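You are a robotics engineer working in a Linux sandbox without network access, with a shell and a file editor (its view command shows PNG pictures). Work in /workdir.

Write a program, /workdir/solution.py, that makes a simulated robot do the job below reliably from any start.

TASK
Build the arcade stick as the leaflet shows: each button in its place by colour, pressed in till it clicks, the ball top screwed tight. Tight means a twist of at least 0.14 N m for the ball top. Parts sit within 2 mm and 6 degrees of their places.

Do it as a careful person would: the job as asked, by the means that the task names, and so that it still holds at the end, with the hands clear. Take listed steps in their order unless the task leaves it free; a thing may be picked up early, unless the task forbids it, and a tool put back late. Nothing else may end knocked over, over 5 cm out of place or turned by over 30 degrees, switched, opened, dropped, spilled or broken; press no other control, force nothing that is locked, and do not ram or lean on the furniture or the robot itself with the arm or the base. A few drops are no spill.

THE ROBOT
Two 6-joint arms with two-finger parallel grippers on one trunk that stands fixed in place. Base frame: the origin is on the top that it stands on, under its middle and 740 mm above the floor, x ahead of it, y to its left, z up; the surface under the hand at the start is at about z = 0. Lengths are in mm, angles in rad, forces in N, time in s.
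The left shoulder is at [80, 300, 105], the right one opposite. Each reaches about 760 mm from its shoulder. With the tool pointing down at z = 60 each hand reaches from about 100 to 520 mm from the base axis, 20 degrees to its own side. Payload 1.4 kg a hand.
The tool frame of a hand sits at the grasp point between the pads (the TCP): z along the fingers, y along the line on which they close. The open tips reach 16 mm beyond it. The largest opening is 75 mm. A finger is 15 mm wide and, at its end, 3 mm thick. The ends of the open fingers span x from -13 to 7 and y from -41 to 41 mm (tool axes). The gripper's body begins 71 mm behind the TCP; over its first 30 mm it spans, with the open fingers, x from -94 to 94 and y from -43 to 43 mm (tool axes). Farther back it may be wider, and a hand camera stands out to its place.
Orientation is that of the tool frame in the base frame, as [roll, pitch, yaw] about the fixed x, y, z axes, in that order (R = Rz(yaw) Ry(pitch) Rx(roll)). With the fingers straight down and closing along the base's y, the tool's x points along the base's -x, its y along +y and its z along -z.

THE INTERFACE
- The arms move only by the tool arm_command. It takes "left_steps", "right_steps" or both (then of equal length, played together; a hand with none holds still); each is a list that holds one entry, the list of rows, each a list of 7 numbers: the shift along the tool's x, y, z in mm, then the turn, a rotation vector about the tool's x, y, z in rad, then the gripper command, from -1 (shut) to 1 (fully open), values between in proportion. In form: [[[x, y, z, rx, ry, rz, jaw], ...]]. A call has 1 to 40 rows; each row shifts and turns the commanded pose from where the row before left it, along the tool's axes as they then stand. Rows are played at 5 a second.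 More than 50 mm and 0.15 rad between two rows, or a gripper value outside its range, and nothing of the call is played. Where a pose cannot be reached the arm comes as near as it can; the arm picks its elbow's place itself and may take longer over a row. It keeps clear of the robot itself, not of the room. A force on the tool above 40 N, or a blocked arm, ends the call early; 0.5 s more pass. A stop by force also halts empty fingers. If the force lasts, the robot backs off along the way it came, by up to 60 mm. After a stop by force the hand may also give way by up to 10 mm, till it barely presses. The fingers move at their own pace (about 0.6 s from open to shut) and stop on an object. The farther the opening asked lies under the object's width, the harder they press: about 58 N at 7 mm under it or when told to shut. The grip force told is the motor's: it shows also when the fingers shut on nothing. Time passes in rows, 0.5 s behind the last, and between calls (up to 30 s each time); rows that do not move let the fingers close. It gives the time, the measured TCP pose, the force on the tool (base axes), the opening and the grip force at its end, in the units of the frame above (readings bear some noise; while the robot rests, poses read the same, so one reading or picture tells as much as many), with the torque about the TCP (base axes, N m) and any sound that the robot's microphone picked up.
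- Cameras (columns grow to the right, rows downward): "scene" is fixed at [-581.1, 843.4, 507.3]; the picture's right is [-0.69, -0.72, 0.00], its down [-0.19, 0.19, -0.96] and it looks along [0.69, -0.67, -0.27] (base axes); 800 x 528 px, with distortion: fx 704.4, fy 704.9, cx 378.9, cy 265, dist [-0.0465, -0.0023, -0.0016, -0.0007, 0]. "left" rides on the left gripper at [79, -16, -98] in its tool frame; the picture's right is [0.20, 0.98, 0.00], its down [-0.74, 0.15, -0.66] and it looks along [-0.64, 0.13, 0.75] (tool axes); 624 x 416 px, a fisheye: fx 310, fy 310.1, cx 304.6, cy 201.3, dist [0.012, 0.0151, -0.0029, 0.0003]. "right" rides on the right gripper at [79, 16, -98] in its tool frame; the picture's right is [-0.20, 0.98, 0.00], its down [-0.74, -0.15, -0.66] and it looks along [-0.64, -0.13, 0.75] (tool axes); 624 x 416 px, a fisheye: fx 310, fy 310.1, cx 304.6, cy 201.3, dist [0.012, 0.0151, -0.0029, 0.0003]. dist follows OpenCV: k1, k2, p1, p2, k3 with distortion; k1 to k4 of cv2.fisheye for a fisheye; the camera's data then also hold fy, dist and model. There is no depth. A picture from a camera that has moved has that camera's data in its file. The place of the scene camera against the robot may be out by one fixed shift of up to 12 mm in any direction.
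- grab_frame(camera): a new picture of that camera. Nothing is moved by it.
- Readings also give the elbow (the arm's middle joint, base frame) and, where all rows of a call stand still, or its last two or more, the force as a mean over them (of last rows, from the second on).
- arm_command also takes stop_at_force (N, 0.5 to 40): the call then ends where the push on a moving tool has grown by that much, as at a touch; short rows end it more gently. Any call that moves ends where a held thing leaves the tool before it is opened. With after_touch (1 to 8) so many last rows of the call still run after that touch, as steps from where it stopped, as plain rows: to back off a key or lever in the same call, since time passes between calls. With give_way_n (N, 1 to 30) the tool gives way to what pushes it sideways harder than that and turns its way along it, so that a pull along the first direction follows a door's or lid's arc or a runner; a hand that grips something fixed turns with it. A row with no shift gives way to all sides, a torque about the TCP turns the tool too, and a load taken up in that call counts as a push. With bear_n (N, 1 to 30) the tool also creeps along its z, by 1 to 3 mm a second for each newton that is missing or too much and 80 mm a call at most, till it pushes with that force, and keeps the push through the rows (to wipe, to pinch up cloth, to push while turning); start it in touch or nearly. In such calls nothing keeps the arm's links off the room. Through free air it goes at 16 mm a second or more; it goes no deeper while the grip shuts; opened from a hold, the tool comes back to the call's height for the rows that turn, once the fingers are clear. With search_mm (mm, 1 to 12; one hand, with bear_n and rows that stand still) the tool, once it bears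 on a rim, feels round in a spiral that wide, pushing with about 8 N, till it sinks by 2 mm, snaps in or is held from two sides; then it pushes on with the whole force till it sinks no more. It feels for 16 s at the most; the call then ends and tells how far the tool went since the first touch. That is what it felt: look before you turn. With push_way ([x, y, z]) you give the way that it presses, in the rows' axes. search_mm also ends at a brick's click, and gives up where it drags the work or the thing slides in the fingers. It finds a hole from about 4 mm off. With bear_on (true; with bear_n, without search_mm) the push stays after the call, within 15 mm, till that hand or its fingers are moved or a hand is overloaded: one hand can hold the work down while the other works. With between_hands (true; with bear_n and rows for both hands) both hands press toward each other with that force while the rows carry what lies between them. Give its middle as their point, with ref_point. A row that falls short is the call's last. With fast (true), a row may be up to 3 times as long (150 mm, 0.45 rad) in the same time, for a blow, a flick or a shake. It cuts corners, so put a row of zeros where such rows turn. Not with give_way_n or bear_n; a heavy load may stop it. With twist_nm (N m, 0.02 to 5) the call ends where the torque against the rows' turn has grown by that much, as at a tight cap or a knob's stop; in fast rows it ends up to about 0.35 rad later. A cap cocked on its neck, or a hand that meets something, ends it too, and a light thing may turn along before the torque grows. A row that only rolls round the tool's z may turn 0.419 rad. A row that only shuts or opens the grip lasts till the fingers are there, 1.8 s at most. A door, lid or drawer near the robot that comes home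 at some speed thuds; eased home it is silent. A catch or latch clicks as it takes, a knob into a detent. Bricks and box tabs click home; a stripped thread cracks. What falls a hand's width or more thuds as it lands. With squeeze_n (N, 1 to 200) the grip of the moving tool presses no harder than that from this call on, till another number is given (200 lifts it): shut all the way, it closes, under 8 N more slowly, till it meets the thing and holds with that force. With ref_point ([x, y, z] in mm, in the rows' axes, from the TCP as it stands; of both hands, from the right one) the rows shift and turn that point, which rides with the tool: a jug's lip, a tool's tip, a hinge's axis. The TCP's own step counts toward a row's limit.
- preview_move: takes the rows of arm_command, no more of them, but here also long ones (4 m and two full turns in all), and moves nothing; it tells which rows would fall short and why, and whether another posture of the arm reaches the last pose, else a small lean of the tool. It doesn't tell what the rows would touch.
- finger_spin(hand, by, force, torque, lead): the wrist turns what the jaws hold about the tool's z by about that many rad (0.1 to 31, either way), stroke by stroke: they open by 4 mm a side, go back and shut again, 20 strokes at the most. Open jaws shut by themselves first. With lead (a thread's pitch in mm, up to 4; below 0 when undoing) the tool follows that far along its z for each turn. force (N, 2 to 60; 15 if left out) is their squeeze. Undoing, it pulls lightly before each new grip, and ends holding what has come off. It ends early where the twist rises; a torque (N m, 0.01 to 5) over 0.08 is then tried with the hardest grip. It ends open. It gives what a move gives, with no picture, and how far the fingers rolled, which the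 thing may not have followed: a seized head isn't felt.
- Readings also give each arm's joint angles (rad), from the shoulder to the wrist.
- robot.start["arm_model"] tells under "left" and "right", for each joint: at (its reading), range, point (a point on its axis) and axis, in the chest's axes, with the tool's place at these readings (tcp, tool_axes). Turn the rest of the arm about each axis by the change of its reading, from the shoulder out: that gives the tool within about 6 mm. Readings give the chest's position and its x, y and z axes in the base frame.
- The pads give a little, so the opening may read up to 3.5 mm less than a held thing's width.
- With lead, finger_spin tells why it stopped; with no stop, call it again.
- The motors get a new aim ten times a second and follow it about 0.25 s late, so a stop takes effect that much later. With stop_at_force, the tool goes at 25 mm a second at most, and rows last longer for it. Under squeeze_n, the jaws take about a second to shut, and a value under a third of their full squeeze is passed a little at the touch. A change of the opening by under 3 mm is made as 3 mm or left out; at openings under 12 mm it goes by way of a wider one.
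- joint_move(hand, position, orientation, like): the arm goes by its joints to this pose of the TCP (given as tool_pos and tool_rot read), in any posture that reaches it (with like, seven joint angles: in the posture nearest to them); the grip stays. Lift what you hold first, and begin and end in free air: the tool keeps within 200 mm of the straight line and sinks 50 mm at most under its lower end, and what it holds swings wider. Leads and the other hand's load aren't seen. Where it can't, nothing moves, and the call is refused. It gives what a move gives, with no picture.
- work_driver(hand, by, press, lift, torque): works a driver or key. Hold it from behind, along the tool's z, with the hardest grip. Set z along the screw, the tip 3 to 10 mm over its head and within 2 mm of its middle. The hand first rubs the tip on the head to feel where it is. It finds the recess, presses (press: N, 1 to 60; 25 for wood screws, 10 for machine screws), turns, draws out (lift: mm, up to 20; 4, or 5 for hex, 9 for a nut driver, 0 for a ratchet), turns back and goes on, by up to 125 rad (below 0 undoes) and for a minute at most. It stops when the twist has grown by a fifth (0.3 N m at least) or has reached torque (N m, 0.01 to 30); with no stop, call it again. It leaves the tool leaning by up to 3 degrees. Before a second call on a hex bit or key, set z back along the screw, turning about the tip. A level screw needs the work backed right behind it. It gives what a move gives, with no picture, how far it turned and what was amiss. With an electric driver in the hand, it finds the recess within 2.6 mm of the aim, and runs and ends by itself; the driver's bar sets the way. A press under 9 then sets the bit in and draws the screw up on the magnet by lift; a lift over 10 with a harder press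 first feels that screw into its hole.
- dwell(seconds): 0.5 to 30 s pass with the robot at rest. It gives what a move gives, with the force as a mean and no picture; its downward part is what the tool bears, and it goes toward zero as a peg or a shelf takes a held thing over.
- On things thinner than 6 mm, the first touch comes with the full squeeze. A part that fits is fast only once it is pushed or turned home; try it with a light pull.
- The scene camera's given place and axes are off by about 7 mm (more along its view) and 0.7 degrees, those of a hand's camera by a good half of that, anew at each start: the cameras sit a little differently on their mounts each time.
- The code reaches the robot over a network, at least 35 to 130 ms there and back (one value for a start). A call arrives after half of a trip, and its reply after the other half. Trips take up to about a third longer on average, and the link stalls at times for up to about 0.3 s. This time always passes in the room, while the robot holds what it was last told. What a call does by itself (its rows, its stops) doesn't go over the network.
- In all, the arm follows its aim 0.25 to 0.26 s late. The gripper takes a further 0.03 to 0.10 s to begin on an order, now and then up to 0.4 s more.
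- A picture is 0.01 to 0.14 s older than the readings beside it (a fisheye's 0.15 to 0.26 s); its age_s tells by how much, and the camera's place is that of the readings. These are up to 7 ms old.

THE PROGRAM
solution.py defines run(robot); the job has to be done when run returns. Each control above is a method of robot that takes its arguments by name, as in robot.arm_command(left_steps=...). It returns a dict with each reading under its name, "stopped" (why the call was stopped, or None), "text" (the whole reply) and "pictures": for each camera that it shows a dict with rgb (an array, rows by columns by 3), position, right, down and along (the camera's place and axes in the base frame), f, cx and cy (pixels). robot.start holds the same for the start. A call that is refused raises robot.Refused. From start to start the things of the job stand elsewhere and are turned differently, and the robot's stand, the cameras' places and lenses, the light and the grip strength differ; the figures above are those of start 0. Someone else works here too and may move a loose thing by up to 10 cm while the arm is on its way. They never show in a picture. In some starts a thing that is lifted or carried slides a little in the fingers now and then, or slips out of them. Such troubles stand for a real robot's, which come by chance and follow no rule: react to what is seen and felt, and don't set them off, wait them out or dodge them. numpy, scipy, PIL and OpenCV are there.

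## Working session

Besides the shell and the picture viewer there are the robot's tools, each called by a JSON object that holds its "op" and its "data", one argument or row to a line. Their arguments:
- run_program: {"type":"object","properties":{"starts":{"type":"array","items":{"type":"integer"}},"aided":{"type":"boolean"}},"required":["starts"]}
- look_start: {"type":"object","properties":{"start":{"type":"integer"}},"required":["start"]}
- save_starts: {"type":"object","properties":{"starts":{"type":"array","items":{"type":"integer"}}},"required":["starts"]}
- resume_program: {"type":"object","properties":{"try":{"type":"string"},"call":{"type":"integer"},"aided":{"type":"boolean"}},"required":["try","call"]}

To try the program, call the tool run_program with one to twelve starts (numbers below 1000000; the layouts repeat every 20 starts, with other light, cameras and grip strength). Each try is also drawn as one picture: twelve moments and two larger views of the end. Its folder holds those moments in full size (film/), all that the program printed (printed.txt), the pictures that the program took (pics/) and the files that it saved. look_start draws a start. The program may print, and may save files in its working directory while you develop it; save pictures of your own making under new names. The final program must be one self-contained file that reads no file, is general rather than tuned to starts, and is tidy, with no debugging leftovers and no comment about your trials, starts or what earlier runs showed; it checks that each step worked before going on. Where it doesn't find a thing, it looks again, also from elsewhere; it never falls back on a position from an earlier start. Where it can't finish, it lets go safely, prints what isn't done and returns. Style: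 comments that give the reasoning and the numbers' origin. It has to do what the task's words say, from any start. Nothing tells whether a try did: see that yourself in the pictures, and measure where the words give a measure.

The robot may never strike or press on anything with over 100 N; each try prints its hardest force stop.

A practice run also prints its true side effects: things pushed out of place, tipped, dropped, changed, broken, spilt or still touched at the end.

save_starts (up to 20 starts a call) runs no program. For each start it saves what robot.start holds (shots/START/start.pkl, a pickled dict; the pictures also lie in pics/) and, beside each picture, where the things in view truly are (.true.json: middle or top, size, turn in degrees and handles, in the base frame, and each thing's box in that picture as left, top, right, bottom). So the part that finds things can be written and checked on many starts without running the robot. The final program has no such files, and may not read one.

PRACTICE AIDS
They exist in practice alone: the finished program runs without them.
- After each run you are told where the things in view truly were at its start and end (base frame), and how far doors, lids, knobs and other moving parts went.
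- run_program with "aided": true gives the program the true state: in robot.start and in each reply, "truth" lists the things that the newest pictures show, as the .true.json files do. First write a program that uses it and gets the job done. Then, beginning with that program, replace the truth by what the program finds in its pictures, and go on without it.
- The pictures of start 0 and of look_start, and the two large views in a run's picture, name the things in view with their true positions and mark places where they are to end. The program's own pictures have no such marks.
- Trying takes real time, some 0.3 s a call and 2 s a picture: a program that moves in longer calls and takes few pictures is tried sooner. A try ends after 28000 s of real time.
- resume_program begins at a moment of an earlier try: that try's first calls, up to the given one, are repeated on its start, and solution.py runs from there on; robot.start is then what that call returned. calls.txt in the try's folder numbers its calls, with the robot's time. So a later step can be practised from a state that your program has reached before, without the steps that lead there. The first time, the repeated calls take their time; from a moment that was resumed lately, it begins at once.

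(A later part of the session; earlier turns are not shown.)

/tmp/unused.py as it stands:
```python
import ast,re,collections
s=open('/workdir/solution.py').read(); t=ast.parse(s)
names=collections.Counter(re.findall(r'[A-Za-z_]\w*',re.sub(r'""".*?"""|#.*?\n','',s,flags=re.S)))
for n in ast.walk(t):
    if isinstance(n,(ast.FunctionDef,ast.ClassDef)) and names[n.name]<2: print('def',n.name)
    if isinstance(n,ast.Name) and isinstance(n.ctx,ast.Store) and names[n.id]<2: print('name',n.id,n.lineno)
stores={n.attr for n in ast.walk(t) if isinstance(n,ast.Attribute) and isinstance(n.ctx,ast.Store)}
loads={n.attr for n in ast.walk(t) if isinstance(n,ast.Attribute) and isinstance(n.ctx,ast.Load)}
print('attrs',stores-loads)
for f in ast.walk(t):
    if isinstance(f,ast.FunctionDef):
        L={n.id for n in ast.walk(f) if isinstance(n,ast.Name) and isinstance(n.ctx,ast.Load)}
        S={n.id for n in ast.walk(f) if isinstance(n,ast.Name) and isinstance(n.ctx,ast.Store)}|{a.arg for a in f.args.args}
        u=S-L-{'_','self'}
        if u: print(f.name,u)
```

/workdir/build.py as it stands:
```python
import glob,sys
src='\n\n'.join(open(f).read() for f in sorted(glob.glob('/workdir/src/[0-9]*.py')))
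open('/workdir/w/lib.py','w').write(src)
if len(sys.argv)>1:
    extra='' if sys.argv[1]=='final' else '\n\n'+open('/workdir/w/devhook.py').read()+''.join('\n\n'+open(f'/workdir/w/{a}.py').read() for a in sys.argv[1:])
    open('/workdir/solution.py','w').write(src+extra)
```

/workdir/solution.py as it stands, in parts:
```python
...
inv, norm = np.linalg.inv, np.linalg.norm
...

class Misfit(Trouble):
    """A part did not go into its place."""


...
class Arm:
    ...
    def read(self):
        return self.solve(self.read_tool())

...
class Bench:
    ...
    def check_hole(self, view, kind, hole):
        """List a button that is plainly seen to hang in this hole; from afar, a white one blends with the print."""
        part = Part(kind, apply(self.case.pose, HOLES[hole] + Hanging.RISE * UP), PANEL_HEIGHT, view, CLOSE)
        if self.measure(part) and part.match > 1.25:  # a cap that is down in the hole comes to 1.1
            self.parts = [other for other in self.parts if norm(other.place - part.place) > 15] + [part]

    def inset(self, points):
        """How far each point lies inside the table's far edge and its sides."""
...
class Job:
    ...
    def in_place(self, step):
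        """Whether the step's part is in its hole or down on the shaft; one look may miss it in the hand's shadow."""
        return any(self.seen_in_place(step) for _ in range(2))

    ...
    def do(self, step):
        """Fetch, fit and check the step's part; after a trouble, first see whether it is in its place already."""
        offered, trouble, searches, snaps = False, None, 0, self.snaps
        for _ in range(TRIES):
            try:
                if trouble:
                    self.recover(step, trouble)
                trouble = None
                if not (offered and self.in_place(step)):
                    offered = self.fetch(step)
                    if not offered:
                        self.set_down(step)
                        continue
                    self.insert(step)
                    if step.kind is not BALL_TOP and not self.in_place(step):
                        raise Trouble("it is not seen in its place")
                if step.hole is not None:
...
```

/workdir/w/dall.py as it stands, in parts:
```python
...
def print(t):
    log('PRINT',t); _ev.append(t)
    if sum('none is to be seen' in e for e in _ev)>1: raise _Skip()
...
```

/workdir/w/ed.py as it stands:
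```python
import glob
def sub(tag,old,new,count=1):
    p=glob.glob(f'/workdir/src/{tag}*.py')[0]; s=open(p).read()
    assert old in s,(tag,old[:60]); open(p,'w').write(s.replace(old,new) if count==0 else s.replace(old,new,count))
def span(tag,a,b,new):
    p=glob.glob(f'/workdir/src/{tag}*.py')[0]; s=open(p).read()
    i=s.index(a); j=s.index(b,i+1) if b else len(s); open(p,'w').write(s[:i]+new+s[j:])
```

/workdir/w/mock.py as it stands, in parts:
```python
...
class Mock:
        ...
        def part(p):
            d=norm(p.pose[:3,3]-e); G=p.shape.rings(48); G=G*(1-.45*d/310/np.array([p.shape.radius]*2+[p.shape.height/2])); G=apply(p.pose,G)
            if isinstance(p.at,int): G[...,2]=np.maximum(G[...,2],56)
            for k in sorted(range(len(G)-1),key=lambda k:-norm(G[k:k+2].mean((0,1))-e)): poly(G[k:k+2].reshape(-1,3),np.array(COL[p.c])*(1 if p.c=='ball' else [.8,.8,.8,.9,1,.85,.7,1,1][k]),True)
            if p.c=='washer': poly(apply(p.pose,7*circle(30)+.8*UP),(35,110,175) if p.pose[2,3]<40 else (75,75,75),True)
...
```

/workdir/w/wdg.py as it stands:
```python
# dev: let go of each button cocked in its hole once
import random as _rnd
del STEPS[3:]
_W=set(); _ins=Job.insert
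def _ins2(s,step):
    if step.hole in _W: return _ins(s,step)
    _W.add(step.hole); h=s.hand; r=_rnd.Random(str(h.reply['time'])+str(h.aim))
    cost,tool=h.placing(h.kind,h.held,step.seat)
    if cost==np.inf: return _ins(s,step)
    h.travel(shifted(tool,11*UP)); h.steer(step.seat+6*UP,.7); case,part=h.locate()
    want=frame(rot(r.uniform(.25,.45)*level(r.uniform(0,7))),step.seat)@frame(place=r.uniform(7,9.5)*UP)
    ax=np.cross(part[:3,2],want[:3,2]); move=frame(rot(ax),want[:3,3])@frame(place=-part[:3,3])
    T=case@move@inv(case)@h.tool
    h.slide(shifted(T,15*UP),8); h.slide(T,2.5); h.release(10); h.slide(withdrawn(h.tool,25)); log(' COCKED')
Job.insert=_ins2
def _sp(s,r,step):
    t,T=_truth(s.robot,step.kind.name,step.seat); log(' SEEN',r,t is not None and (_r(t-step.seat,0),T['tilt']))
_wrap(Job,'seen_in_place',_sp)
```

```bash
cd /workdir/w; grep -n "class Misfit" -B8 -A4 ../src/*.py | cut -d- -f3- | cut -c1-120
cat > e_.py <<'E'
from ed import *
import glob
tag=[f for f in glob.glob('/workdir/src/*.py') if 'class Misfit' in open(f).read()][0].split('/')[-1][:2]
sub(tag,'class Misfit(Trouble):','''class Wedged(Trouble):
    """A button hangs askew in its hole."""


class Misfit(Trouble):''')
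sub('60','''if norm(other.place - part.place) > 15] + [part]
''','''if norm(other.place - part.place) > 15] + [part]
            raise Wedged("it hangs askew in its hole")
''')
sub('60','''"""List a button that is plainly seen to hang in this hole; from afar, a white one blends with the print."""''',
'''"""Report a button that a close view shows to hang in this hole; from afar it may blend with the print."""''')
sub('80','''                trouble = None
                if not (offered and self.in_place(step)):''','''                wedged, trouble = isinstance(trouble, Wedged), None
                if wedged or not (offered and self.in_place(step)):''')
E
python3 e_.py; cd ..; python3 build.py final; python3 /tmp/unused.py; cp solution.py /tmp/solution_046.py; rm -rf /tmp/src_046; cp -r src /tmp/src_046; diff /tmp/solution_030.py solution.py; sed -i 's/^del STEPS\[3:\]/del STEPS[4:]/' w/wdg.py; python3 build.py trace wdg; python3 -c "import runpy;runpy.run_path('solution.py')" && echo ok
```

```text
FINGER = np.array([[5.5, 27.1, -58.6], [5.4, 7.6, -11.7], [5.1, 2.7, 16.3], [5.1, -0.5, 14.5],
                   [-10.1, -0.3, 11.6], [-67.0, 3.4, -52.6]])


class Trouble(Exception):
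    """A step did not work; the text says what was seen or felt."""


../src/30_arm.py:20:class Misfit(Trouble):
    """A part did not go into its place."""


class Missing(Trouble):
def run
attrs set()
241a242,245
> class Wedged(Trouble):
>     """A button hangs askew in its hole."""
> 
> 
803a808,815
> def filling(view, points, colour, hidden):
>     """How well a colour fills the silhouette of these points without spilling over it; 1 at best."""
>     inside = silhouette(view, points)
>     around = cv2.dilate(inside, np.ones((11, 11))) > cv2.dilate(inside, np.ones((5, 5)))
>     fill, spill = (cv2.mean(colour, np.uint8(zone > hidden))[0] for zone in (inside, around))
>     return fill - spill
> 
> 
828,831d839
< 
<         inside = silhouette(view, apply(pose, self.shape.rings(16)))
<         around = cv2.dilate(inside, np.ones((11, 11))) > cv2.dilate(inside, np.ones((5, 5)))
<         fill, spill = (cv2.mean(colour, np.uint8(zone > hidden))[0] for zone in (inside, around))
833c841
<         self.match = outline.share + fill - spill
---
>         self.match = outline.share + filling(view, apply(pose, shape.rings(16)), colour, hidden)
884a893,922
> class Hanging:
>     """The pose and the match, as a Sighting's, of a button that hangs askew in the hole at a given place.
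> 
>     Its axis may be `known` from an earlier look; another one then has to explain clearly more of the edges.
>     """
>     RISE = 9.5  # whichever end is down, the rim bears its middle this high and up to 4.5 mm toward its lean
>     # At less of a lean it drops in, and from nearly level it tips one way or the other.
>     AXES = np.vstack([np.cos(tilt) * UP + np.sin(tilt) * circle(int(5 + 18 * np.sin(tilt)))
>                       for tilt in (0.25, 0.5, 0.75, 1.0, 2.2, 2.45)] + [-UP])
> 
>     def __init__(self, view, shape, colour, hidden, hole, known):
>         def edges(placed, outer=False):
>             points, tangents, facing = shape.contour(inv(placed)[:3, 3], outer)
>             seen = apply(placed, points)
>             use = (apply(view.pose, seen)[:, 2] > hole[2] + 1) & ~covered(hidden, view.lens(seen))
>             return points[use], tangents[use], facing[use], differing
> 
>         def fitted(axis, weight):
>             guess = frame(tilt_to(axis), hole + self.RISE * UP + 9 * axis[2] * axis * [1, 1, 0])
>             fit = Fit(view, edges, inv(view.pose) @ guess, [2, 2, 2, 0.1, 0.1, 0.01], (5, 4, 3, 2, 2))
>             return weight * fit.found * fit.share, fit.pose
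> 
>         _, best = max([fitted(axis, 1.4) for axis in known] + [fitted(axis, 1) for axis in self.AXES],
>                       key=lambda entry: entry[0])
>         outline = Fit(view, lambda placed: edges(placed, outer=True), best, [0.3] * 3 + [0.01] * 3, (2,))
>         self.pose = view.pose @ best
>         above = np.maximum(apply(self.pose, shape.rings(16)), [-np.inf, -np.inf, hole[2]])
>         self.match = outline.share + filling(view, above, colour, hidden)
> 
> 
991c1029
<         return -10 if self.floor == PANEL_HEIGHT and not self.kind.black else 30 * max(1.45 - self.match, 0)
---
>         return -20 if self.floor == PANEL_HEIGHT and not self.kind.black else 30 * max(1.45 - self.match, 0)
1184a1223,1227
>     def holes_at(self, part):
>         """The places of the empty holes that a part may hang in, by the line on which it is seen."""
>         holes = apply(self.case.pose, np.delete(HOLES, list(self.case.filled), 0))
>         return holes[norm(np.cross(holes + Hanging.RISE * UP - part.place, unit(part.eye - part.place)), axis=1) < 10]
> 
1191c1234
<         askew = part.floor == PANEL_HEIGHT and shape in BUTTONS  # it may hang in a hole
---
>         askew = part.floor == PANEL_HEIGHT and shape in BUTTONS  # it may lean on a cap or hang in a hole
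1200a1244,1246
>         for hole in self.holes_at(part) if askew else ():  # over a hole, it is likelier to hang than to rest
>             hanging = Hanging(view, shape, colour, hidden, hole, axes if known else [])
>             sighting = hanging if hanging.match > sighting.match - 0.15 else sighting
1208a1255,1261
>     def check_hole(self, view, kind, hole):
>         """Report a button that a close view shows to hang in this hole; from afar it may blend with the print."""
>         part = Part(kind, apply(self.case.pose, HOLES[hole] + Hanging.RISE * UP), PANEL_HEIGHT, view, CLOSE)
>         if self.measure(part) and part.match > 1.25:  # a cap that is down in the hole comes to 1.1
>             self.parts = [other for other in self.parts if norm(other.place - part.place) > 15] + [part]
>             raise Wedged("it hangs askew in its hole")
> 
1700a1754,1757
>     @property
>     def snaps(self):
>         return sum(hand.snaps for hand in self.hands)
> 
1897d1953
<             self.case.filled.discard(step.hole)
1898a1955,1957
>         if not seen and step.hole is not None:
>             self.case.filled.discard(step.hole)
>             self.bench.check_hole(view, step.kind, step.hole)
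1912c1971
<         """Press a button home with the shut fingertips, a little farther at a time, till it is heard to snap."""
---
>         """Press a button with the shut fingertips, a little farther at a time, till it is heard to snap home."""
1925,1926d1983
<         if hand.snaps == snaps:
<             raise Trouble("no click was heard")
1965,1966c2022,2023
<         """After a trouble: put down what is still held, or else look over the table again."""
<         hand = self.hand
---
>         """After a trouble: put down what is still held, and look for a part that has fallen or blocks the hole."""
>         hand, held = self.hand, self.hand.loaded
1968c2025
<         if hand.loaded:
---
>         if held:
1970c2027
<         else:
---
>         if not held or step.hole is not None:
1979c2036
<         offered, trouble, searches = False, None, 0
---
>         offered, trouble, searches, snaps = False, None, 0, self.snaps
1984,1985c2041,2042
<                 trouble = None
<                 if not (offered and self.in_place(step)):
---
>                 wedged, trouble = isinstance(trouble, Wedged), None
>                 if wedged or not (offered and self.in_place(step)):
1995a2053,2054
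>                     if self.snaps == snaps:  # it may also have snapped while it was put in
>                         raise Trouble("no click was heard")
ok
```

{"op": "run_program", "data": {
  "starts": [406,410],
  "aided": true
}}

```text
start 406: the program ran to its end; ended at 624 s after 355 calls; force stops 0; side effects: none; picture: runs/046_start406/film.png
truly, at the start (base frame, mm): shaft sleeve middle [201.0, 356.0, 13.0], turned 73.0 degrees; dust washer middle [245.0, 306.0, 12.0], turned -90.0 degrees; teal button middle [496.0, 186.0, 19.0], turned -150.0 degrees; yellow button middle [392.0, -219.0, 20.0], turned 171.0 degrees; red button middle [305.0, 341.0, 20.0], turned -90.0 degrees; purple button middle [305.0, -104.0, 20.0], turned -90.0 degrees; red button middle [435.0, -104.0, 20.0], turned -90.0 degrees; purple button middle [435.0, 341.0, 20.0], turned -90.0 degrees; yellow button middle [283.0, -216.0, 20.0], turned 78.0 degrees; teal button middle [365.0, 276.0, 20.0], turned -90.0 degrees; small white button middle [370.0, 341.0, 20.0], turned -90.0 degrees; small white button middle [557.0, -193.0, 16.0], turned 12.0 degrees; ball top middle [370.0, -104.0, 21.0], turned -90.0 degrees; arcade stick case middle [350.0, 86.0, 48.0], turned -90.0 degrees; arcade kit mat middle [350.0, 86.0, 7.0], turned -90.0 degrees; microfibre cloth middle [335.0, 562.0, 15.0], its own corners [[419.0, 530.0, 9.0], [357.0, 585.0, 1.0], [215.0, 610.0, 1.0], [357.0, 459.0, 1.0]], 26% lying open
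truly, at the end (base frame, mm): shaft sleeve middle [201.0, 356.0, 13.0], turned 73.0 degrees; dust washer middle [245.0, 306.0, 12.0], turned -90.0 degrees; teal button middle [496.0, 186.0, 19.0], turned -150.0 degrees; yellow button middle [367.0, 53.0, 48.0], turned -158.0 degrees; red button middle [305.0, 341.0, 20.0], turned -90.0 degrees; purple button middle [305.0, -104.0, 20.0], turned -90.0 degrees; red button middle [435.0, -104.0, 20.0], turned -90.0 degrees; purple button middle [435.0, 341.0, 20.0], turned -90.0 degrees; yellow button middle [283.0, -216.0, 20.0], turned 78.0 degrees; teal button middle [354.0, 90.0, 48.0], turned -162.0 degrees; small white button middle [416.0, 108.0, 48.0], turned -150.0 degrees; small white button middle [416.0, 70.0, 48.0], turned 44.0 degrees; ball top middle [370.0, -104.0, 21.0], turned -90.0 degrees; microfibre cloth middle [335.0, 562.0, 15.0], its own corners [[419.0, 530.0, 9.0], [357.0, 585.0, 1.0], [215.0, 610.0, 1.0], [357.0, 459.0, 1.0]], 26% lying open; arcade stick case middle [350.0, 86.0, 48.0], turned -90.0 degrees; arcade kit mat middle [350.0, 86.0, 7.0], turned -90.0 degrees
white button: a line leaves the left arm's reach; trying again
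white button: it is not seen in its place; trying again
white button: it hangs askew in its hole; trying again
teal button: it hangs askew in its hole; trying again
yellow button: it hangs askew in its hole; trying again
The arcade stick is built.

start 410: the program ran to its end; ended at 881 s after 462 calls; force stops 0; side effects: none; picture: runs/046_start410/film.png
truly, at the start (base frame, mm): shaft sleeve middle [196.0, 152.0, 6.0], turned 86.0 degrees; dust washer middle [245.0, 206.0, 12.0], turned -90.0 degrees; teal button middle [465.0, 166.0, 20.0], turned 50.0 degrees; yellow button middle [373.0, -312.0, 20.0], turned -143.0 degrees; red button middle [283.0, 290.0, 20.0], turned 87.0 degrees; purple button middle [305.0, -204.0, 20.0], turned -90.0 degrees; red button middle [496.0, -233.0, 19.0], turned 144.0 degrees; purple button middle [504.0, 247.0, 18.0], turned -21.0 degrees; yellow button middle [241.0, -320.0, 20.0], turned -107.0 degrees; teal button middle [385.0, 175.0, 20.0], turned 84.0 degrees; small white button middle [385.0, 266.0, 20.0], turned 168.0 degrees; small white button middle [456.0, -364.0, 13.0], turned -85.0 degrees; ball top middle [370.0, -204.0, 21.0], turned -90.0 degrees; microfibre cloth middle [335.0, 462.0, 15.0], its own corners [[419.0, 430.0, 9.0], [357.0, 485.0, 1.0], [215.0, 510.0, 1.0], [357.0, 359.0, 1.0]], 26% lying open; arcade stick case middle [350.0, -14.0, 48.0], turned -90.0 degrees; arcade kit mat middle [350.0, -14.0, 7.0], turned -90.0 degrees
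truly, at the end (base frame, mm): shaft sleeve middle [196.0, 152.0, 6.0], turned 86.0 degrees; dust washer middle [245.0, 206.0, 12.0], turned -90.0 degrees; teal button middle [139.0, 8.0, 16.0], turned 5.0 degrees; yellow button middle [373.0, -312.0, 20.0], turned -143.0 degrees; red button middle [283.0, 290.0, 20.0], turned 87.0 degrees; purple button middle [305.0, -204.0, 20.0], turned -90.0 degrees; red button middle [496.0, -233.0, 19.0], turned 144.0 degrees; purple button middle [504.0, 247.0, 18.0], turned -21.0 degrees; yellow button middle [367.0, -47.0, 48.0], turned -108.0 degrees; teal button middle [354.0, -10.0, 48.0], turned 84.0 degrees; small white button middle [416.0, -30.0, 48.0], turned -32.0 degrees; small white button middle [416.0, 8.0, 48.0], turned -44.0 degrees; ball top middle [370.0, -204.0, 21.0], turned -90.0 degrees; microfibre cloth middle [335.0, 462.0, 15.0], its own corners [[419.0, 430.0, 9.0], [357.0, 485.0, 1.0], [215.0, 510.0, 1.0], [357.0, 359.0, 1.0]], 26% lying open; arcade stick case middle [350.0, -14.0, 48.0], turned -90.0 degrees
white button: a line leaves the left arm's reach; trying again
white button: it is not seen in its place; trying again
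white button: it hangs askew in its hole; trying again
white button: it hangs askew in its hole; trying again
teal button: a line leaves the left arm's reach; trying again
yellow button: it hangs askew in its hole; trying again
The arcade stick is built.
```

```bash
cd /workdir; python3 build.py final; cmp solution.py /tmp/solution_046.py && echo same; grep -n "truth\|open(\|pickle" solution.py
```

```text
same
```

{"op": "run_program", "data": {
  "starts": [35720,91341,158862,224183,309704,377025,461546,540867,662388,739909,804230,958751]
}}

```text
start 35720: the program ran to its end; ended at 916 s after 541 calls; force stops 0; side effects: none; picture: runs/047_start35720/film.png
truly, at the start (base frame, mm): shaft sleeve middle [196.0, 156.0, 6.0], turned 91.0 degrees; dust washer middle [245.0, 206.0, 12.0], turned -90.0 degrees; teal button middle [497.0, 108.0, 19.0], turned -38.0 degrees; yellow button middle [379.0, -302.0, 20.0], turned 8.0 degrees; red button middle [320.0, 256.0, 20.0], turned 73.0 degrees; purple button middle [305.0, -204.0, 20.0], turned -90.0 degrees; red button middle [451.0, -229.0, 20.0], turned -147.0 degrees; purple button middle [488.0, 242.0, 20.0], turned 60.0 degrees; yellow button middle [240.0, -348.0, 18.0], turned -6.0 degrees; teal button middle [403.0, 187.0, 20.0], turned 64.0 degrees; small white button middle [388.0, 244.0, 20.0], turned -18.0 degrees; small white button middle [547.0, -372.0, 16.0], turned -42.0 degrees; ball top middle [370.0, -204.0, 21.0], turned -90.0 degrees; microfibre cloth middle [335.0, 462.0, 15.0], its own corners [[419.0, 430.0, 9.0], [357.0, 485.0, 1.0], [215.0, 510.0, 1.0], [357.0, 359.0, 1.0]], 26% lying open; arcade stick case middle [350.0, -14.0, 48.0], turned -90.0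 degrees; arcade kit mat middle [350.0, -14.0, 7.0], turned -90.0 degrees
truly, at the end (base frame, mm): shaft sleeve middle [346.0, 74.0, 69.0], turned -145.0 degrees; dust washer middle [347.0, 74.0, 57.0], turned -107.0 degrees; teal button middle [319.0, -121.0, 48.0], turned -67.0 degrees; yellow button middle [367.0, -47.0, 48.0], turned 53.0 degrees; red button middle [367.0, -84.0, 48.0], turned 43.0 degrees; purple button middle [360.0, -121.0, 48.0], turned -75.0 degrees; red button middle [313.0, -10.0, 48.0], turned -116.0 degrees; purple button middle [326.0, -47.0, 48.0], turned 0.0 degrees; yellow button middle [326.0, -84.0, 48.0], turned 100.0 degrees; teal button middle [354.0, -10.0, 48.0], turned 35.0 degrees; small white button middle [416.0, 8.0, 48.0], turned -64.0 degrees; small white button middle [416.0, -30.0, 48.0], turned 1.0 degrees; ball top middle [346.0, 74.0, 99.0], turned -134.0 degrees; microfibre cloth middle [335.0, 462.0, 15.0], its own corners [[419.0, 430.0, 9.0], [357.0, 485.0, 1.0], [215.0, 510.0, 1.0], [357.0, 359.0, 1.0]], 26% lying open; arcade stick case middle [350.0, -14.0, 48.0], turned -90.0 degrees; arcade kit mat middle [350.0, -14.0, 7.0], turned -90.0 degrees
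The arcade stick is built.

start 91341: the program ran to its end; ended at 828 s after 515 calls; force stops 0; side effects: none; picture: runs/047_start91341/film.png
truly, at the start (base frame, mm): shaft sleeve middle [386.0, 276.0, 17.0], turned -178.0 degrees; dust washer middle [245.0, 206.0, 12.0], turned -90.0 degrees; teal button middle [430.0, 176.0, 20.0], turned -90.0 degrees; yellow button middle [390.0, -298.0, 20.0], turned 45.0 degrees; red button middle [276.0, 310.0, 19.0], turned 74.0 degrees; purple button middle [305.0, -204.0, 20.0], turned -90.0 degrees; red button middle [483.0, -193.0, 20.0], turned -102.0 degrees; purple button middle [484.0, 312.0, 19.0], turned -74.0 degrees; yellow button middle [289.0, -273.0, 20.0], turned -135.0 degrees; teal button middle [363.0, 185.0, 20.0], turned 14.0 degrees; small white button middle [403.0, 240.0, 20.0], turned -20.0 degrees; small white button middle [530.0, -286.0, 16.0], turned 120.0 degrees; ball top middle [370.0, -204.0, 21.0], turned -90.0 degrees; microfibre cloth middle [335.0, 462.0, 15.0], its own corners [[419.0, 430.0, 9.0], [357.0, 485.0, 1.0], [215.0, 510.0, 1.0], [357.0, 359.0, 1.0]], 26% lying open; arcade stick case middle [350.0, -14.0, 48.0], turned -90.0 degrees; arcade kit mat middle [350.0, -14.0, 7.0], turned -90.0 degrees
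truly, at the end (base frame, mm): shaft sleeve middle [347.0, 74.0, 69.0], turned 143.0 degrees; dust washer middle [347.0, 74.0, 57.0], turned -107.0 degrees; teal button middle [319.0, -121.0, 48.0], turned -135.0 degrees; yellow button middle [367.0, -47.0, 48.0], turned 82.0 degrees; red button middle [313.0, -10.0, 48.0], turned 105.0 degrees; purple button middle [360.0, -121.0, 48.0], turned -135.0 degrees; red button middle [367.0, -84.0, 48.0], turned -117.0 degrees; purple button middle [326.0, -47.0, 48.0], turned -74.0 degrees; yellow button middle [326.0, -84.0, 48.0], turned -90.0 degrees; teal button middle [354.0, -10.0, 48.0], turned -16.0 degrees; small white button middle [417.0, 8.0, 48.0], turned -35.0 degrees; small white button middle [416.0, -30.0, 48.0], turned 150.0 degrees; ball top middle [347.0, 74.0, 99.0], turned -135.0 degrees; microfibre cloth middle [335.0, 462.0, 15.0], its own corners [[419.0, 430.0, 9.0], [357.0, 485.0, 1.0], [215.0, 510.0, 1.0], [357.0, 359.0, 1.0]], 26% lying open; arcade stick case middle [350.0, -14.0, 48.0], turned -90.0 degrees
The arcade stick is built.

start 158862: the program ran to its end; ended at 915 s after 542 calls; force stops 0; side effects: none; picture: runs/047_start158862/film.png
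truly, at the start (base frame, mm): shaft sleeve middle [390.0, 286.0, 17.0], turned -42.0 degrees; dust washer middle [245.0, 206.0, 12.0], turned -90.0 degrees; teal button middle [476.0, 186.0, 20.0], turned 40.0 degrees; yellow button middle [357.0, -311.0, 20.0], turned -76.0 degrees; red button middle [304.0, 314.0, 18.0], turned 28.0 degrees; purple button middle [313.0, -204.0, 20.0], turned -94.0 degrees; red button middle [428.0, -222.0, 20.0], turned -112.0 degrees; purple button middle [486.0, 274.0, 20.0], turned -99.0 degrees; yellow button middle [228.0, -301.0, 20.0], turned -146.0 degrees; teal button middle [345.0, 187.0, 20.0], turned 47.0 degrees; small white button middle [370.0, 241.0, 20.0], turned -90.0 degrees; small white button middle [447.0, -292.0, 20.0], turned 114.0 degrees; ball top middle [370.0, -204.0, 21.0], turned -90.0 degrees; microfibre cloth middle [335.0, 462.0, 15.0], its own corners [[419.0, 430.0, 9.0], [357.0, 485.0, 1.0], [215.0, 510.0, 1.0], [357.0, 359.0, 1.0]], 26% lying open; arcade stick case middle [350.0, -14.0, 48.0], turned -90.0 degrees; arcade kit mat middle [350.0, -14.0, 7.0], turned -90.0 degrees
truly, at the end (base frame, mm): shaft sleeve middle [346.0, 74.0, 69.0], turned -88.0 degrees; dust washer middle [346.0, 74.0, 57.0], turned -106.0 degrees; teal button middle [319.0, -121.0, 48.0], turned -4.0 degrees; yellow button middle [367.0, -47.0, 48.0], turned -31.0 degrees; red button middle [313.0, -10.0, 48.0], turned -91.0 degrees; purple button middle [326.0, -47.0, 48.0], turned -138.0 degrees; red button middle [367.0, -84.0, 48.0], turned -97.0 degrees; purple button middle [360.0, -121.0, 48.0], turned -158.0 degrees; yellow button middle [326.0, -84.0, 48.0], turned -71.0 degrees; teal button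 middle [354.0, -10.0, 48.0], turned 17.0 degrees; small white button middle [416.0, 8.0, 48.0], turned -120.0 degrees; small white button middle [416.0, -30.0, 48.0], turned 145.0 degrees; ball top middle [346.0, 74.0, 99.0], turned -60.0 degrees; microfibre cloth middle [335.0, 462.0, 15.0], its own corners [[419.0, 430.0, 9.0], [357.0, 485.0, 1.0], [215.0, 510.0, 1.0], [357.0, 359.0, 1.0]], 26% lying open; arcade stick case middle [350.0, -14.0, 48.0], turned -90.0 degrees
The arcade stick is built.

start 224183: the program ran to its end; ended at 911 s after 551 calls; force stops 0; side effects: none; picture: runs/047_start224183/film.png
truly, at the start (base frame, mm): shaft sleeve middle [268.0, 123.0, 17.0], turned -63.0 degrees; dust washer middle [195.0, 156.0, 12.0], turned -90.0 degrees; teal button middle [415.0, 122.0, 20.0], turned 44.0 degrees; yellow button middle [320.0, -319.0, 20.0], turned -90.0 degrees; red button middle [257.0, 273.0, 16.0], turned -3.0 degrees; purple button middle [152.0, -222.0, 18.0], turned -131.0 degrees; red button middle [385.0, -254.0, 20.0], turned -90.0 degrees; purple button middle [427.0, 189.0, 20.0], turned -28.0 degrees; yellow button middle [226.0, -331.0, 20.0], turned -57.0 degrees; teal button middle [315.0, 126.0, 20.0], turned -90.0 degrees; small white button middle [329.0, 210.0, 20.0], turned -23.0 degrees; small white button middle [396.0, -327.0, 20.0], turned 16.0 degrees; ball top middle [320.0, -254.0, 21.0], turned -90.0 degrees; microfibre cloth middle [285.0, 412.0, 15.0], its own corners [[369.0, 380.0, 9.0], [307.0, 435.0, 1.0], [165.0, 460.0, 1.0], [307.0, 309.0, 1.0]], 26% lying open; arcade stick case middle [300.0, -64.0, 48.0], turned -90.0 degrees; arcade stick leaflet middle [562.0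, -69.0, 133.0], turned -90.0 degrees
truly, at the end (base frame, mm): shaft sleeve middle [297.0, 24.0, 69.0], turned -113.0 degrees; dust washer middle [297.0, 24.0, 57.0], turned -60.0 degrees; teal button middle [269.0, -171.0, 48.0], turned 14.0 degrees; yellow button middle [318.0, -97.0, 48.0], turned -60.0 degrees; red button middle [264.0, -60.0, 48.0], turned 11.0 degrees; purple button middle [277.0, -97.0, 48.0], turned 1.0 degrees; red button middle [317.0, -134.0, 48.0], turned -75.0 degrees; purple button middle [310.0, -171.0, 48.0], turned -72.0 degrees; yellow button middle [276.0, -134.0, 48.0], turned 1.0 degrees; teal button middle [305.0, -60.0, 48.0], turned -136.0 degrees; small white button middle [367.0, -80.0, 48.0], turned -53.0 degrees; small white button middle [367.0, -42.0, 48.0], turned 62.0 degrees; ball top middle [297.0, 24.0, 99.0], turned 15.0 degrees; microfibre cloth middle [285.0, 412.0, 15.0], its own corners [[369.0, 380.0, 9.0], [307.0, 435.0, 1.0], [165.0, 460.0, 1.0], [307.0, 309.0, 1.0]], 26% lying open; arcade stick case middle [301.0, -64.0, 48.0], turned -90.0 degrees; arcade kit mat middle [300.0, -64.0, 7.0], turned -90.0 degrees
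The arcade stick is built.

start 309704: the program ran to its end; ended at 1189 s after 736 calls; force stops 1, the hardest at 56 N; side effects: none; picture: runs/047_start309704/film.png
truly, at the start (base frame, mm): shaft sleeve middle [416.0, 415.0, 13.0], turned -123.0 degrees; dust washer middle [195.0, 306.0, 12.0], turned -90.0 degrees; teal button middle [437.0, 256.0, 20.0], turned 62.0 degrees; yellow button middle [321.0, -302.0, 16.0], turned 136.0 degrees; red button middle [248.0, 321.0, 20.0], turned -4.0 degrees; purple button middle [255.0, -104.0, 20.0], turned -90.0 degrees; red button middle [385.0, -104.0, 20.0], turned -90.0 degrees; purple button middle [432.0, 330.0, 20.0], turned 153.0 degrees; yellow button middle [185.0, -145.0, 20.0], turned 50.0 degrees; teal button middle [315.0, 276.0, 20.0], turned -90.0 degrees; small white button middle [332.0, 324.0, 20.0], turned 178.0 degrees; small white button middle [414.0, -291.0, 16.0], turned -141.0 degrees; ball top middle [320.0, -104.0, 21.0], turned -90.0 degrees; arcade stick case middle [300.0, 86.0, 48.0], turned -90.0 degrees; arcade stick leaflet middle [581.0, 117.0, 133.0], turned -91.0 degrees; arcade kit mat middle [300.0, 86.0, 7.0], turned -90.0 degrees
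truly, at the end (base frame, mm): shaft sleeve middle [297.0, 174.0, 69.0], turned -172.0 degrees; dust washer middle [297.0, 173.0, 57.0], turned -164.0 degrees; teal button middle [270.0, -21.0, 48.0], turned 47.0 degrees; yellow button middle [277.0, 16.0, 48.0], turned -163.0 degrees; red button middle [264.0, 90.0, 48.0], turned 151.0 degrees; purple button middle [311.0, -21.0, 48.0], turned -60.0 degrees; red button middle [318.0, 16.0, 48.0], turned -135.0 degrees; purple button middle [277.0, 53.0, 48.0], turned 108.0 degrees; yellow button middle [318.0, 53.0, 48.0], turned 80.0 degrees; teal button middle [305.0, 90.0, 48.0], turned -135.0 degrees; small white button middle [367.0, 70.0, 48.0], turned 89.0 degrees; small white button middle [367.0, 108.0, 48.0], turned -82.0 degrees; ball top middle [297.0, 174.0, 99.0], turned -73.0 degrees; microfibre cloth middle [285.0, 562.0, 15.0], its own corners [[369.0, 530.0, 9.0], [307.0, 585.0, 1.0], [165.0, 610.0, 1.0], [307.0, 459.0, 1.0]], 26% lying open; arcade stick case middle [301.0, 86.0, 48.0], turned -90.0 degrees; arcade kit mat middle [301.0, 86.0, 7.0], turned -90.0 degrees
red button: the left arm stopped: stopped in row 9 (left hand): the held thing left the tool; the commanded pose is now the measured one; trying again
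red button: it does not go into its place; trying again
red button: the left arm stopped: stopped in row 16 (left hand): the force on the tool passed its limit at 56 N (the readings are from after the stop); the commanded pose is now the measured one; trying again
red button: the left arm stopped: stopped in row 6 (left hand): the held thing left the tool; the commanded pose is now the measured one; trying again
red button: it hangs askew in its hole; trying again
The arcade stick is built.

start 377025: the program ran to its end; ended at 892 s after 528 calls; force stops 0; side effects: none; picture: runs/047_start377025/film.png
truly, at the start (base frame, mm): shaft sleeve middle [232.0, 248.0, 17.0], turned 60.0 degrees; dust washer middle [245.0, 306.0, 12.0], turned -90.0 degrees; teal button middle [430.0, 276.0, 20.0], turned -90.0 degrees; yellow button middle [401.0, -232.0, 20.0], turned 174.0 degrees; red button middle [335.0, 354.0, 20.0], turned -63.0 degrees; purple button middle [305.0, -104.0, 20.0], turned -90.0 degrees; red button middle [435.0, -104.0, 20.0], turned -90.0 degrees; purple button middle [483.0, 367.0, 20.0], turned 64.0 degrees; yellow button middle [277.0, -201.0, 20.0], turned 87.0 degrees; teal button middle [350.0, 287.0, 20.0], turned -30.0 degrees; small white button middle [405.0, 387.0, 20.0], turned -95.0 degrees; small white button middle [523.0, -219.0, 16.0], turned 6.0 degrees; ball top middle [370.0, -104.0, 21.0], turned -90.0 degrees; arcade stick case middle [350.0, 86.0, 48.0], turned -90.0 degrees; arcade stick leaflet middle [624.0, 179.0, 133.0], turned -89.0 degrees; arcade kit mat middle [350.0, 86.0, 7.0], turned -90.0 degrees
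truly, at the end (base frame, mm): shaft sleeve middle [346.0, 174.0, 69.0], turned -29.0 degrees; dust washer middle [346.0, 175.0, 57.0], turned -113.0 degrees; teal button middle [354.0, 90.0, 48.0], turned -157.0 degrees; yellow button middle [326.0, 16.0, 48.0], turned -156.0 degrees; red button middle [367.0, 16.0, 48.0], turned -123.0 degrees; purple button middle [326.0, 53.0, 48.0], turned -45.0 degrees; red button middle [313.0, 90.0, 48.0], turned -45.0 degrees; purple button middle [360.0, -21.0, 48.0], turned -11.0 degrees; yellow button middle [367.0, 53.0, 48.0], turned 103.0 degrees; teal button middle [319.0, -21.0, 48.0], turned -75.0 degrees; small white button middle [416.0, 70.0, 48.0], turned -139.0 degrees; small white button middle [416.0, 108.0, 48.0], turned 37.0 degrees; ball top middle [346.0, 174.0, 99.0], turned -60.0 degrees; microfibre cloth middle [335.0, 562.0, 15.0], its own corners [[419.0, 530.0, 9.0], [357.0, 585.0, 1.0], [215.0, 610.0, 1.0], [357.0, 459.0, 1.0]], 26% lying open; arcade stick case middle [350.0, 86.0, 48.0], turned -90.0 degrees; arcade stick leaflet middle [624.0, 179.0, 133.0], turned -89.0 degrees
The arcade stick is built.

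start 461546: the program ran to its end; ended at 970 s after 571 calls; force stops 0; side effects: none; picture: runs/047_start461546/film.png
truly, at the start (base frame, mm): shaft sleeve middle [201.0, 356.0, 13.0], turned 73.0 degrees; dust washer middle [245.0, 306.0, 12.0], turned -90.0 degrees; teal button middle [496.0, 186.0, 19.0], turned -150.0 degrees; yellow button middle [392.0, -219.0, 20.0], turned 171.0 degrees; red button middle [305.0, 341.0, 20.0], turned -90.0 degrees; purple button middle [305.0, -104.0, 20.0], turned -90.0 degrees; red button middle [435.0, -104.0, 20.0], turned -90.0 degrees; purple button middle [435.0, 341.0, 20.0], turned -90.0 degrees; yellow button middle [283.0, -216.0, 20.0], turned 78.0 degrees; teal button middle [365.0, 276.0, 20.0], turned -90.0 degrees; small white button middle [370.0, 341.0, 20.0], turned -90.0 degrees; small white button middle [557.0, -193.0, 16.0], turned 12.0 degrees; ball top middle [370.0, -104.0, 21.0], turned -90.0 degrees; arcade stick case middle [350.0, 86.0, 48.0], turned -90.0 degrees; arcade kit mat middle [350.0, 86.0, 7.0], turned -90.0 degrees; microfibre cloth middle [335.0, 562.0, 15.0], its own corners [[419.0, 530.0, 9.0], [357.0, 585.0, 1.0], [215.0, 610.0, 1.0], [357.0, 459.0, 1.0]], 26% lying open
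truly, at the end (base frame, mm): shaft sleeve middle [346.0, 174.0, 69.0], turned -20.0 degrees; dust washer middle [346.0, 174.0, 57.0], turned -104.0 degrees; teal button middle [319.0, -21.0, 48.0], turned 179.0 degrees; yellow button middle [367.0, 53.0, 48.0], turned -159.0 degrees; red button middle [367.0, 16.0, 48.0], turned -150.0 degrees; purple button middle [326.0, 53.0, 48.0], turned -60.0 degrees; red button middle [313.0, 90.0, 48.0], turned -105.0 degrees; purple button middle [360.0, -21.0, 48.0], turned -135.0 degrees; yellow button middle [326.0, 16.0, 48.0], turned 108.0 degrees; teal button middle [354.0, 90.0, 48.0], turned -106.0 degrees; small white button middle [416.0, 70.0, 48.0], turned 160.0 degrees; small white button middle [416.0, 108.0, 48.0], turned 45.0 degrees; ball top middle [346.0, 174.0, 99.0], turned -60.0 degrees; microfibre cloth middle [335.0, 562.0, 15.0], its own corners [[419.0, 530.0, 9.0], [357.0, 585.0, 1.0], [215.0, 610.0, 1.0], [357.0, 459.0, 1.0]], 26% lying open; arcade stick case middle [350.0, 86.0, 48.0], turned -90.0 degrees; arcade kit mat middle [350.0, 86.0, 7.0], turned -90.0 degrees
The arcade stick is built.

start 540867: the program ran to its end; ended at 894 s after 542 calls; force stops 0; side effects: none; picture: runs/047_start540867/film.png
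truly, at the start (base frame, mm): shaft sleeve middle [484.0, 289.0, 17.0], turned 137.0 degrees; dust washer middle [245.0, 206.0, 12.0], turned -90.0 degrees; teal button middle [430.0, 176.0, 20.0], turned -90.0 degrees; yellow button middle [382.0, -289.0, 20.0], turned -76.0 degrees; red button middle [259.0, 274.0, 20.0], turned 136.0 degrees; purple button middle [305.0, -204.0, 20.0], turned -90.0 degrees; red button middle [474.0, -215.0, 20.0], turned -12.0 degrees; purple button middle [435.0, 241.0, 20.0], turned -90.0 degrees; yellow button middle [268.0, -345.0, 18.0], turned 109.0 degrees; teal button middle [365.0, 176.0, 20.0], turned -90.0 degrees; small white button middle [370.0, 241.0, 20.0], turned -90.0 degrees; small white button middle [472.0, -288.0, 20.0], turned 15.0 degrees; ball top middle [370.0, -204.0, 21.0], turned -90.0 degrees; microfibre cloth middle [335.0, 462.0, 15.0], its own corners [[419.0, 430.0, 9.0], [357.0, 485.0, 1.0], [215.0, 510.0, 1.0], [357.0, 359.0, 1.0]], 26% lying open; arcade stick case middle [350.0, -14.0, 48.0], turned -90.0 degrees; arcade kit mat middle [350.0, -14.0, 7.0], turned -90.0 degrees
truly, at the end (base frame, mm): shaft sleeve middle [346.0, 74.0, 69.0], turned 95.0 degrees; dust washer middle [346.0, 74.0, 57.0], turned -107.0 degrees; teal button middle [319.0, -121.0, 48.0], turned -135.0 degrees; yellow button middle [367.0, -47.0, 48.0], turned -31.0 degrees; red button middle [313.0, -10.0, 48.0], turned 106.0 degrees; purple button middle [326.0, -47.0, 48.0], turned -119.0 degrees; red button middle [367.0, -84.0, 48.0], turned -11.0 degrees; purple button middle [360.0, -121.0, 48.0], turned -135.0 degrees; yellow button middle [326.0, -84.0, 48.0], turned -146.0 degrees; teal button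 middle [354.0, -10.0, 48.0], turned -120.0 degrees; small white button middle [416.0, -30.0, 48.0], turned -120.0 degrees; small white button middle [416.0, 8.0, 48.0], turned 60.0 degrees; ball top middle [346.0, 74.0, 99.0], turned -134.0 degrees; microfibre cloth middle [335.0, 462.0, 15.0], its own corners [[419.0, 430.0, 9.0], [357.0, 485.0, 1.0], [215.0, 510.0, 1.0], [357.0, 359.0, 1.0]], 26% lying open; arcade stick case middle [350.0, -14.0, 48.0], turned -90.0 degrees
The arcade stick is built.

start 662388: the program ran to its end; ended at 891 s after 547 calls; force stops 0; side effects: none; picture: runs/047_start662388/film.png
truly, at the start (base frame, mm): shaft sleeve middle [194.0, 220.0, 6.0], turned -93.0 degrees; dust washer middle [245.0, 306.0, 12.0], turned -90.0 degrees; teal button middle [430.0, 276.0, 20.0], turned -90.0 degrees; yellow button middle [370.0, -169.0, 20.0], turned -90.0 degrees; red button middle [264.0, 359.0, 20.0], turned 115.0 degrees; purple button middle [204.0, -59.0, 19.0], turned -87.0 degrees; red button middle [435.0, -104.0, 20.0], turned -90.0 degrees; purple button middle [427.0, 384.0, 20.0], turned 84.0 degrees; yellow button middle [282.0, -214.0, 20.0], turned -45.0 degrees; teal button middle [365.0, 276.0, 20.0], turned -90.0 degrees; small white button middle [370.0, 341.0, 20.0], turned -90.0 degrees; small white button middle [435.0, -169.0, 20.0], turned -90.0 degrees; ball top middle [332.0, -110.0, 21.0], turned 149.0 degrees; arcade stick case middle [350.0, 86.0, 48.0], turned -90.0 degrees; arcade kit mat middle [350.0, 86.0, 7.0], turned -90.0 degrees; arcade stick leaflet middle [612.0, 108.0, 133.0], turned -89.0 degrees
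truly, at the end (base frame, mm): shaft sleeve middle [347.0, 174.0, 69.0], turned 7.0 degrees; dust washer middle [347.0, 174.0, 57.0], turned -120.0 degrees; teal button middle [319.0, -21.0, 48.0], turned -119.0 degrees; yellow button middle [326.0, 16.0, 48.0], turned -60.0 degrees; red button middle [367.0, 16.0, 48.0], turned 55.0 degrees; purple button middle [360.0, -21.0, 48.0], turned -56.0 degrees; red button middle [313.0, 90.0, 48.0], turned -106.0 degrees; purple button middle [326.0, 53.0, 48.0], turned 23.0 degrees; yellow button middle [367.0, 53.0, 48.0], turned -16.0 degrees; teal button middle [354.0, 90.0, 48.0], turned -105.0 degrees; small white button middle [416.0, 70.0, 48.0], turned -120.0 degrees; small white button middle [416.0, 108.0, 48.0], turned -60.0 degrees; ball top middle [346.0, 174.0, 99.0], turned 104.0 degrees; microfibre cloth middle [335.0, 562.0, 15.0], its own corners [[419.0, 530.0, 9.0], [357.0, 585.0, 1.0], [215.0, 610.0, 1.0], [357.0, 459.0, 1.0]], 26% lying open; arcade stick case middle [350.0, 86.0, 48.0], turned -90.0 degrees; arcade kit mat middle [350.0, 86.0, 7.0], turned -90.0 degrees
The arcade stick is built.

start 739909: the program ran to its end; ended at 874 s after 529 calls; force stops 0; side effects: none; picture: runs/047_start739909/film.png
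truly, at the start (base frame, mm): shaft sleeve middle [390.0, 291.0, 17.0], turned 90.0 degrees; dust washer middle [245.0, 206.0, 12.0], turned -90.0 degrees; teal button middle [430.0, 176.0, 20.0], turned -90.0 degrees; yellow button middle [405.0, -343.0, 18.0], turned 119.0 degrees; red button middle [313.0, 261.0, 20.0], turned 172.0 degrees; purple button middle [305.0, -204.0, 20.0], turned -90.0 degrees; red button middle [435.0, -204.0, 20.0], turned -90.0 degrees; purple button middle [500.0, 231.0, 18.0], turned -137.0 degrees; yellow button middle [314.0, -379.0, 16.0], turned 162.0 degrees; teal button middle [365.0, 176.0, 20.0], turned -90.0 degrees; small white button middle [370.0, 241.0, 20.0], turned -90.0 degrees; small white button middle [432.0, -286.0, 20.0], turned 127.0 degrees; ball top middle [370.0, -204.0, 21.0], turned -90.0 degrees; microfibre cloth middle [335.0, 462.0, 15.0], its own corners [[419.0, 430.0, 9.0], [357.0, 485.0, 1.0], [215.0, 510.0, 1.0], [357.0, 359.0, 1.0]], 26% lying open; arcade stick case middle [350.0, -14.0, 48.0], turned -90.0 degrees; arcade kit mat middle [350.0, -14.0, 7.0], turned -90.0 degrees
truly, at the end (base frame, mm): shaft sleeve middle [347.0, 74.0, 69.0], turned 36.0 degrees; dust washer middle [347.0, 74.0, 57.0], turned -106.0 degrees; teal button middle [319.0, -121.0, 48.0], turned -135.0 degrees; yellow button middle [326.0, -84.0, 48.0], turned -137.0 degrees; red button middle [313.0, -10.0, 48.0], turned 127.0 degrees; purple button middle [326.0, -47.0, 48.0], turned -120.0 degrees; red button middle [367.0, -84.0, 48.0], turned -75.0 degrees; purple button middle [360.0, -121.0, 48.0], turned 161.0 degrees; yellow button middle [367.0, -47.0, 48.0], turned -138.0 degrees; teal button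 middle [354.0, -10.0, 48.0], turned -135.0 degrees; small white button middle [416.0, 8.0, 48.0], turned -120.0 degrees; small white button middle [416.0, -30.0, 48.0], turned 172.0 degrees; ball top middle [346.0, 74.0, 99.0], turned -134.0 degrees; microfibre cloth middle [335.0, 462.0, 15.0], its own corners [[419.0, 430.0, 9.0], [357.0, 485.0, 1.0], [215.0, 510.0, 1.0], [357.0, 359.0, 1.0]], 26% lying open; arcade stick case middle [350.0, -14.0, 48.0], turned -90.0 degrees; arcade kit mat middle [350.0, -14.0, 7.0], turned -90.0 degrees
The arcade stick is built.

start 804230: the program ran to its end; ended at 908 s after 536 calls; force stops 0; side effects: none; picture: runs/047_start804230/film.png
truly, at the start (base frame, mm): shaft sleeve middle [196.0, 152.0, 6.0], turned 86.0 degrees; dust washer middle [245.0, 206.0, 12.0], turned -90.0 degrees; teal button middle [465.0, 166.0, 20.0], turned 50.0 degrees; yellow button middle [373.0, -312.0, 20.0], turned -143.0 degrees; red button middle [283.0, 290.0, 20.0], turned 87.0 degrees; purple button middle [305.0, -204.0, 20.0], turned -90.0 degrees; red button middle [496.0, -233.0, 19.0], turned 144.0 degrees; purple button middle [504.0, 247.0, 18.0], turned -21.0 degrees; yellow button middle [241.0, -320.0, 20.0], turned -107.0 degrees; teal button middle [385.0, 175.0, 20.0], turned 84.0 degrees; small white button middle [385.0, 266.0, 20.0], turned 168.0 degrees; small white button middle [456.0, -364.0, 13.0], turned -85.0 degrees; ball top middle [370.0, -204.0, 21.0], turned -90.0 degrees; microfibre cloth middle [335.0, 462.0, 15.0], its own corners [[419.0, 430.0, 9.0], [357.0, 485.0, 1.0], [215.0, 510.0, 1.0], [357.0, 359.0, 1.0]], 26% lying open; arcade stick case middle [350.0, -14.0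, 48.0], turned -90.0 degrees; arcade kit mat middle [350.0, -14.0, 7.0], turned -90.0 degrees
truly, at the end (base frame, mm): shaft sleeve middle [347.0, 74.0, 69.0], turned 117.0 degrees; dust washer middle [347.0, 74.0, 57.0], turned -97.0 degrees; teal button middle [319.0, -121.0, 48.0], turned -25.0 degrees; yellow button middle [367.0, -47.0, 48.0], turned -99.0 degrees; red button middle [313.0, -10.0, 48.0], turned 42.0 degrees; purple button middle [360.0, -121.0, 48.0], turned -134.0 degrees; red button middle [367.0, -84.0, 48.0], turned 175.0 degrees; purple button middle [326.0, -47.0, 48.0], turned -81.0 degrees; yellow button middle [326.0, -84.0, 48.0], turned -47.0 degrees; teal button middle [354.0, -10.0, 48.0], turned 114.0 degrees; small white button middle [416.0, 8.0, 48.0], turned 124.0 degrees; small white button middle [416.0, -30.0, 48.0], turned 117.0 degrees; ball top middle [346.0, 74.0, 99.0], turned -75.0 degrees; microfibre cloth middle [335.0, 462.0, 15.0], its own corners [[419.0, 430.0, 9.0], [357.0, 485.0, 1.0], [215.0, 510.0, 1.0], [357.0, 359.0, 1.0]], 26% lying open; arcade stick case middle [350.0, -14.0, 48.0], turned -90.0 degrees
The arcade stick is built.

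start 958751: the program ran to its end; ended at 871 s after 524 calls; force stops 0; side effects: none; picture: runs/047_start958751/film.png
truly, at the start (base frame, mm): shaft sleeve middle [232.0, 206.0, 17.0], turned 40.0 degrees; dust washer middle [245.0, 256.0, 12.0], turned -90.0 degrees; teal button middle [459.0, 223.0, 20.0], turned -84.0 degrees; yellow button middle [426.0, -318.0, 16.0], turned 25.0 degrees; red button middle [257.0, 308.0, 20.0], turned -8.0 degrees; purple button middle [305.0, -154.0, 20.0], turned -90.0 degrees; red button middle [471.0, -164.0, 20.0], turned -162.0 degrees; purple button middle [441.0, 309.0, 20.0], turned 13.0 degrees; yellow button middle [258.0, -248.0, 20.0], turned 70.0 degrees; teal button middle [365.0, 226.0, 20.0], turned -90.0 degrees; small white button middle [370.0, 291.0, 20.0], turned -90.0 degrees; small white button middle [454.0, -259.0, 20.0], turned -60.0 degrees; ball top middle [414.0, -163.0, 21.0], turned 129.0 degrees; microfibre cloth middle [335.0, 512.0, 15.0], its own corners [[419.0, 480.0, 9.0], [357.0, 535.0, 1.0], [215.0, 560.0, 1.0], [357.0, 409.0, 1.0]], 26% lying open; arcade stick case middle [350.0, 36.0, 48.0], turned -90.0 degrees; arcade kit mat middle [350.0, 36.0, 7.0], turned -90.0 degrees
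truly, at the end (base frame, mm): shaft sleeve middle [346.0, 125.0, 69.0], turned 48.0 degrees; dust washer middle [346.0, 125.0, 57.0], turned -99.0 degrees; teal button middle [319.0, -71.0, 48.0], turned -129.0 degrees; yellow button middle [367.0, 3.0, 48.0], turned 70.0 degrees; red button middle [313.0, 40.0, 48.0], turned -83.0 degrees; purple button middle [326.0, 3.0, 48.0], turned -119.0 degrees; red button middle [367.0, -34.0, 48.0], turned -102.0 degrees; purple button middle [360.0, -71.0, 48.0], turned -32.0 degrees; yellow button middle [326.0, -34.0, 48.0], turned 101.0 degrees; teal button middle [354.0, 40.0, 48.0], turned -119.0 degrees; small white button middle [416.0, 58.0, 48.0], turned -120.0 degrees; small white button middle [416.0, 20.0, 48.0], turned -15.0 degrees; ball top middle [346.0, 124.0, 99.0], turned 174.0 degrees; microfibre cloth middle [335.0, 512.0, 15.0], its own corners [[419.0, 480.0, 9.0], [357.0, 535.0, 1.0], [215.0, 560.0, 1.0], [357.0, 409.0, 1.0]], 26% lying open; arcade stick case middle [350.0, 36.0, 48.0], turned -90.0 degrees; arcade kit mat middle [350.0, 36.0, 7.0], turned -90.0 degrees
The arcade stick is built.
```

```bash
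cd /workdir/runs/047_start309704; grep -n "left the tool\|passed its limit" calls.txt | cut -c1-220; head -3 calls.txt | cut -c1-250; ls pics | sed 's/_.*//' | uniq | tr '\n' ' ' | cut -c300-900
```

```text
1 0.1 s grab_frame
2 2.5 s arm_command
3 2.5 s grab_frame
 232 236 238 240 246 248 253 257 260 267 269 271 273 275 277 280 282 284 287 291 299 301 305 308 312 314 317 320 322 324 327 329 332 334 337 339 342 345 347 350 353 355 359 362 364 367 370 372 375 386 388 390 392 394 397 399 401 403 407 409 413 416 418 420 422 425 428 430 432 436 439 441 443 446 448 451 454 456 459 464 467 469 471 473 475 477 480 482 487 490 492 494 500 502 506 508 512 516 518 520 522 524 530 532 537 541 544 547 549 555 557 562 564 568 571 573 575 582 584 588 592 595 597 599 601 604 608 611 615 618 620 622 624 626 635 639 642 646 649 651 653 655 658 691 723 755 777 
```

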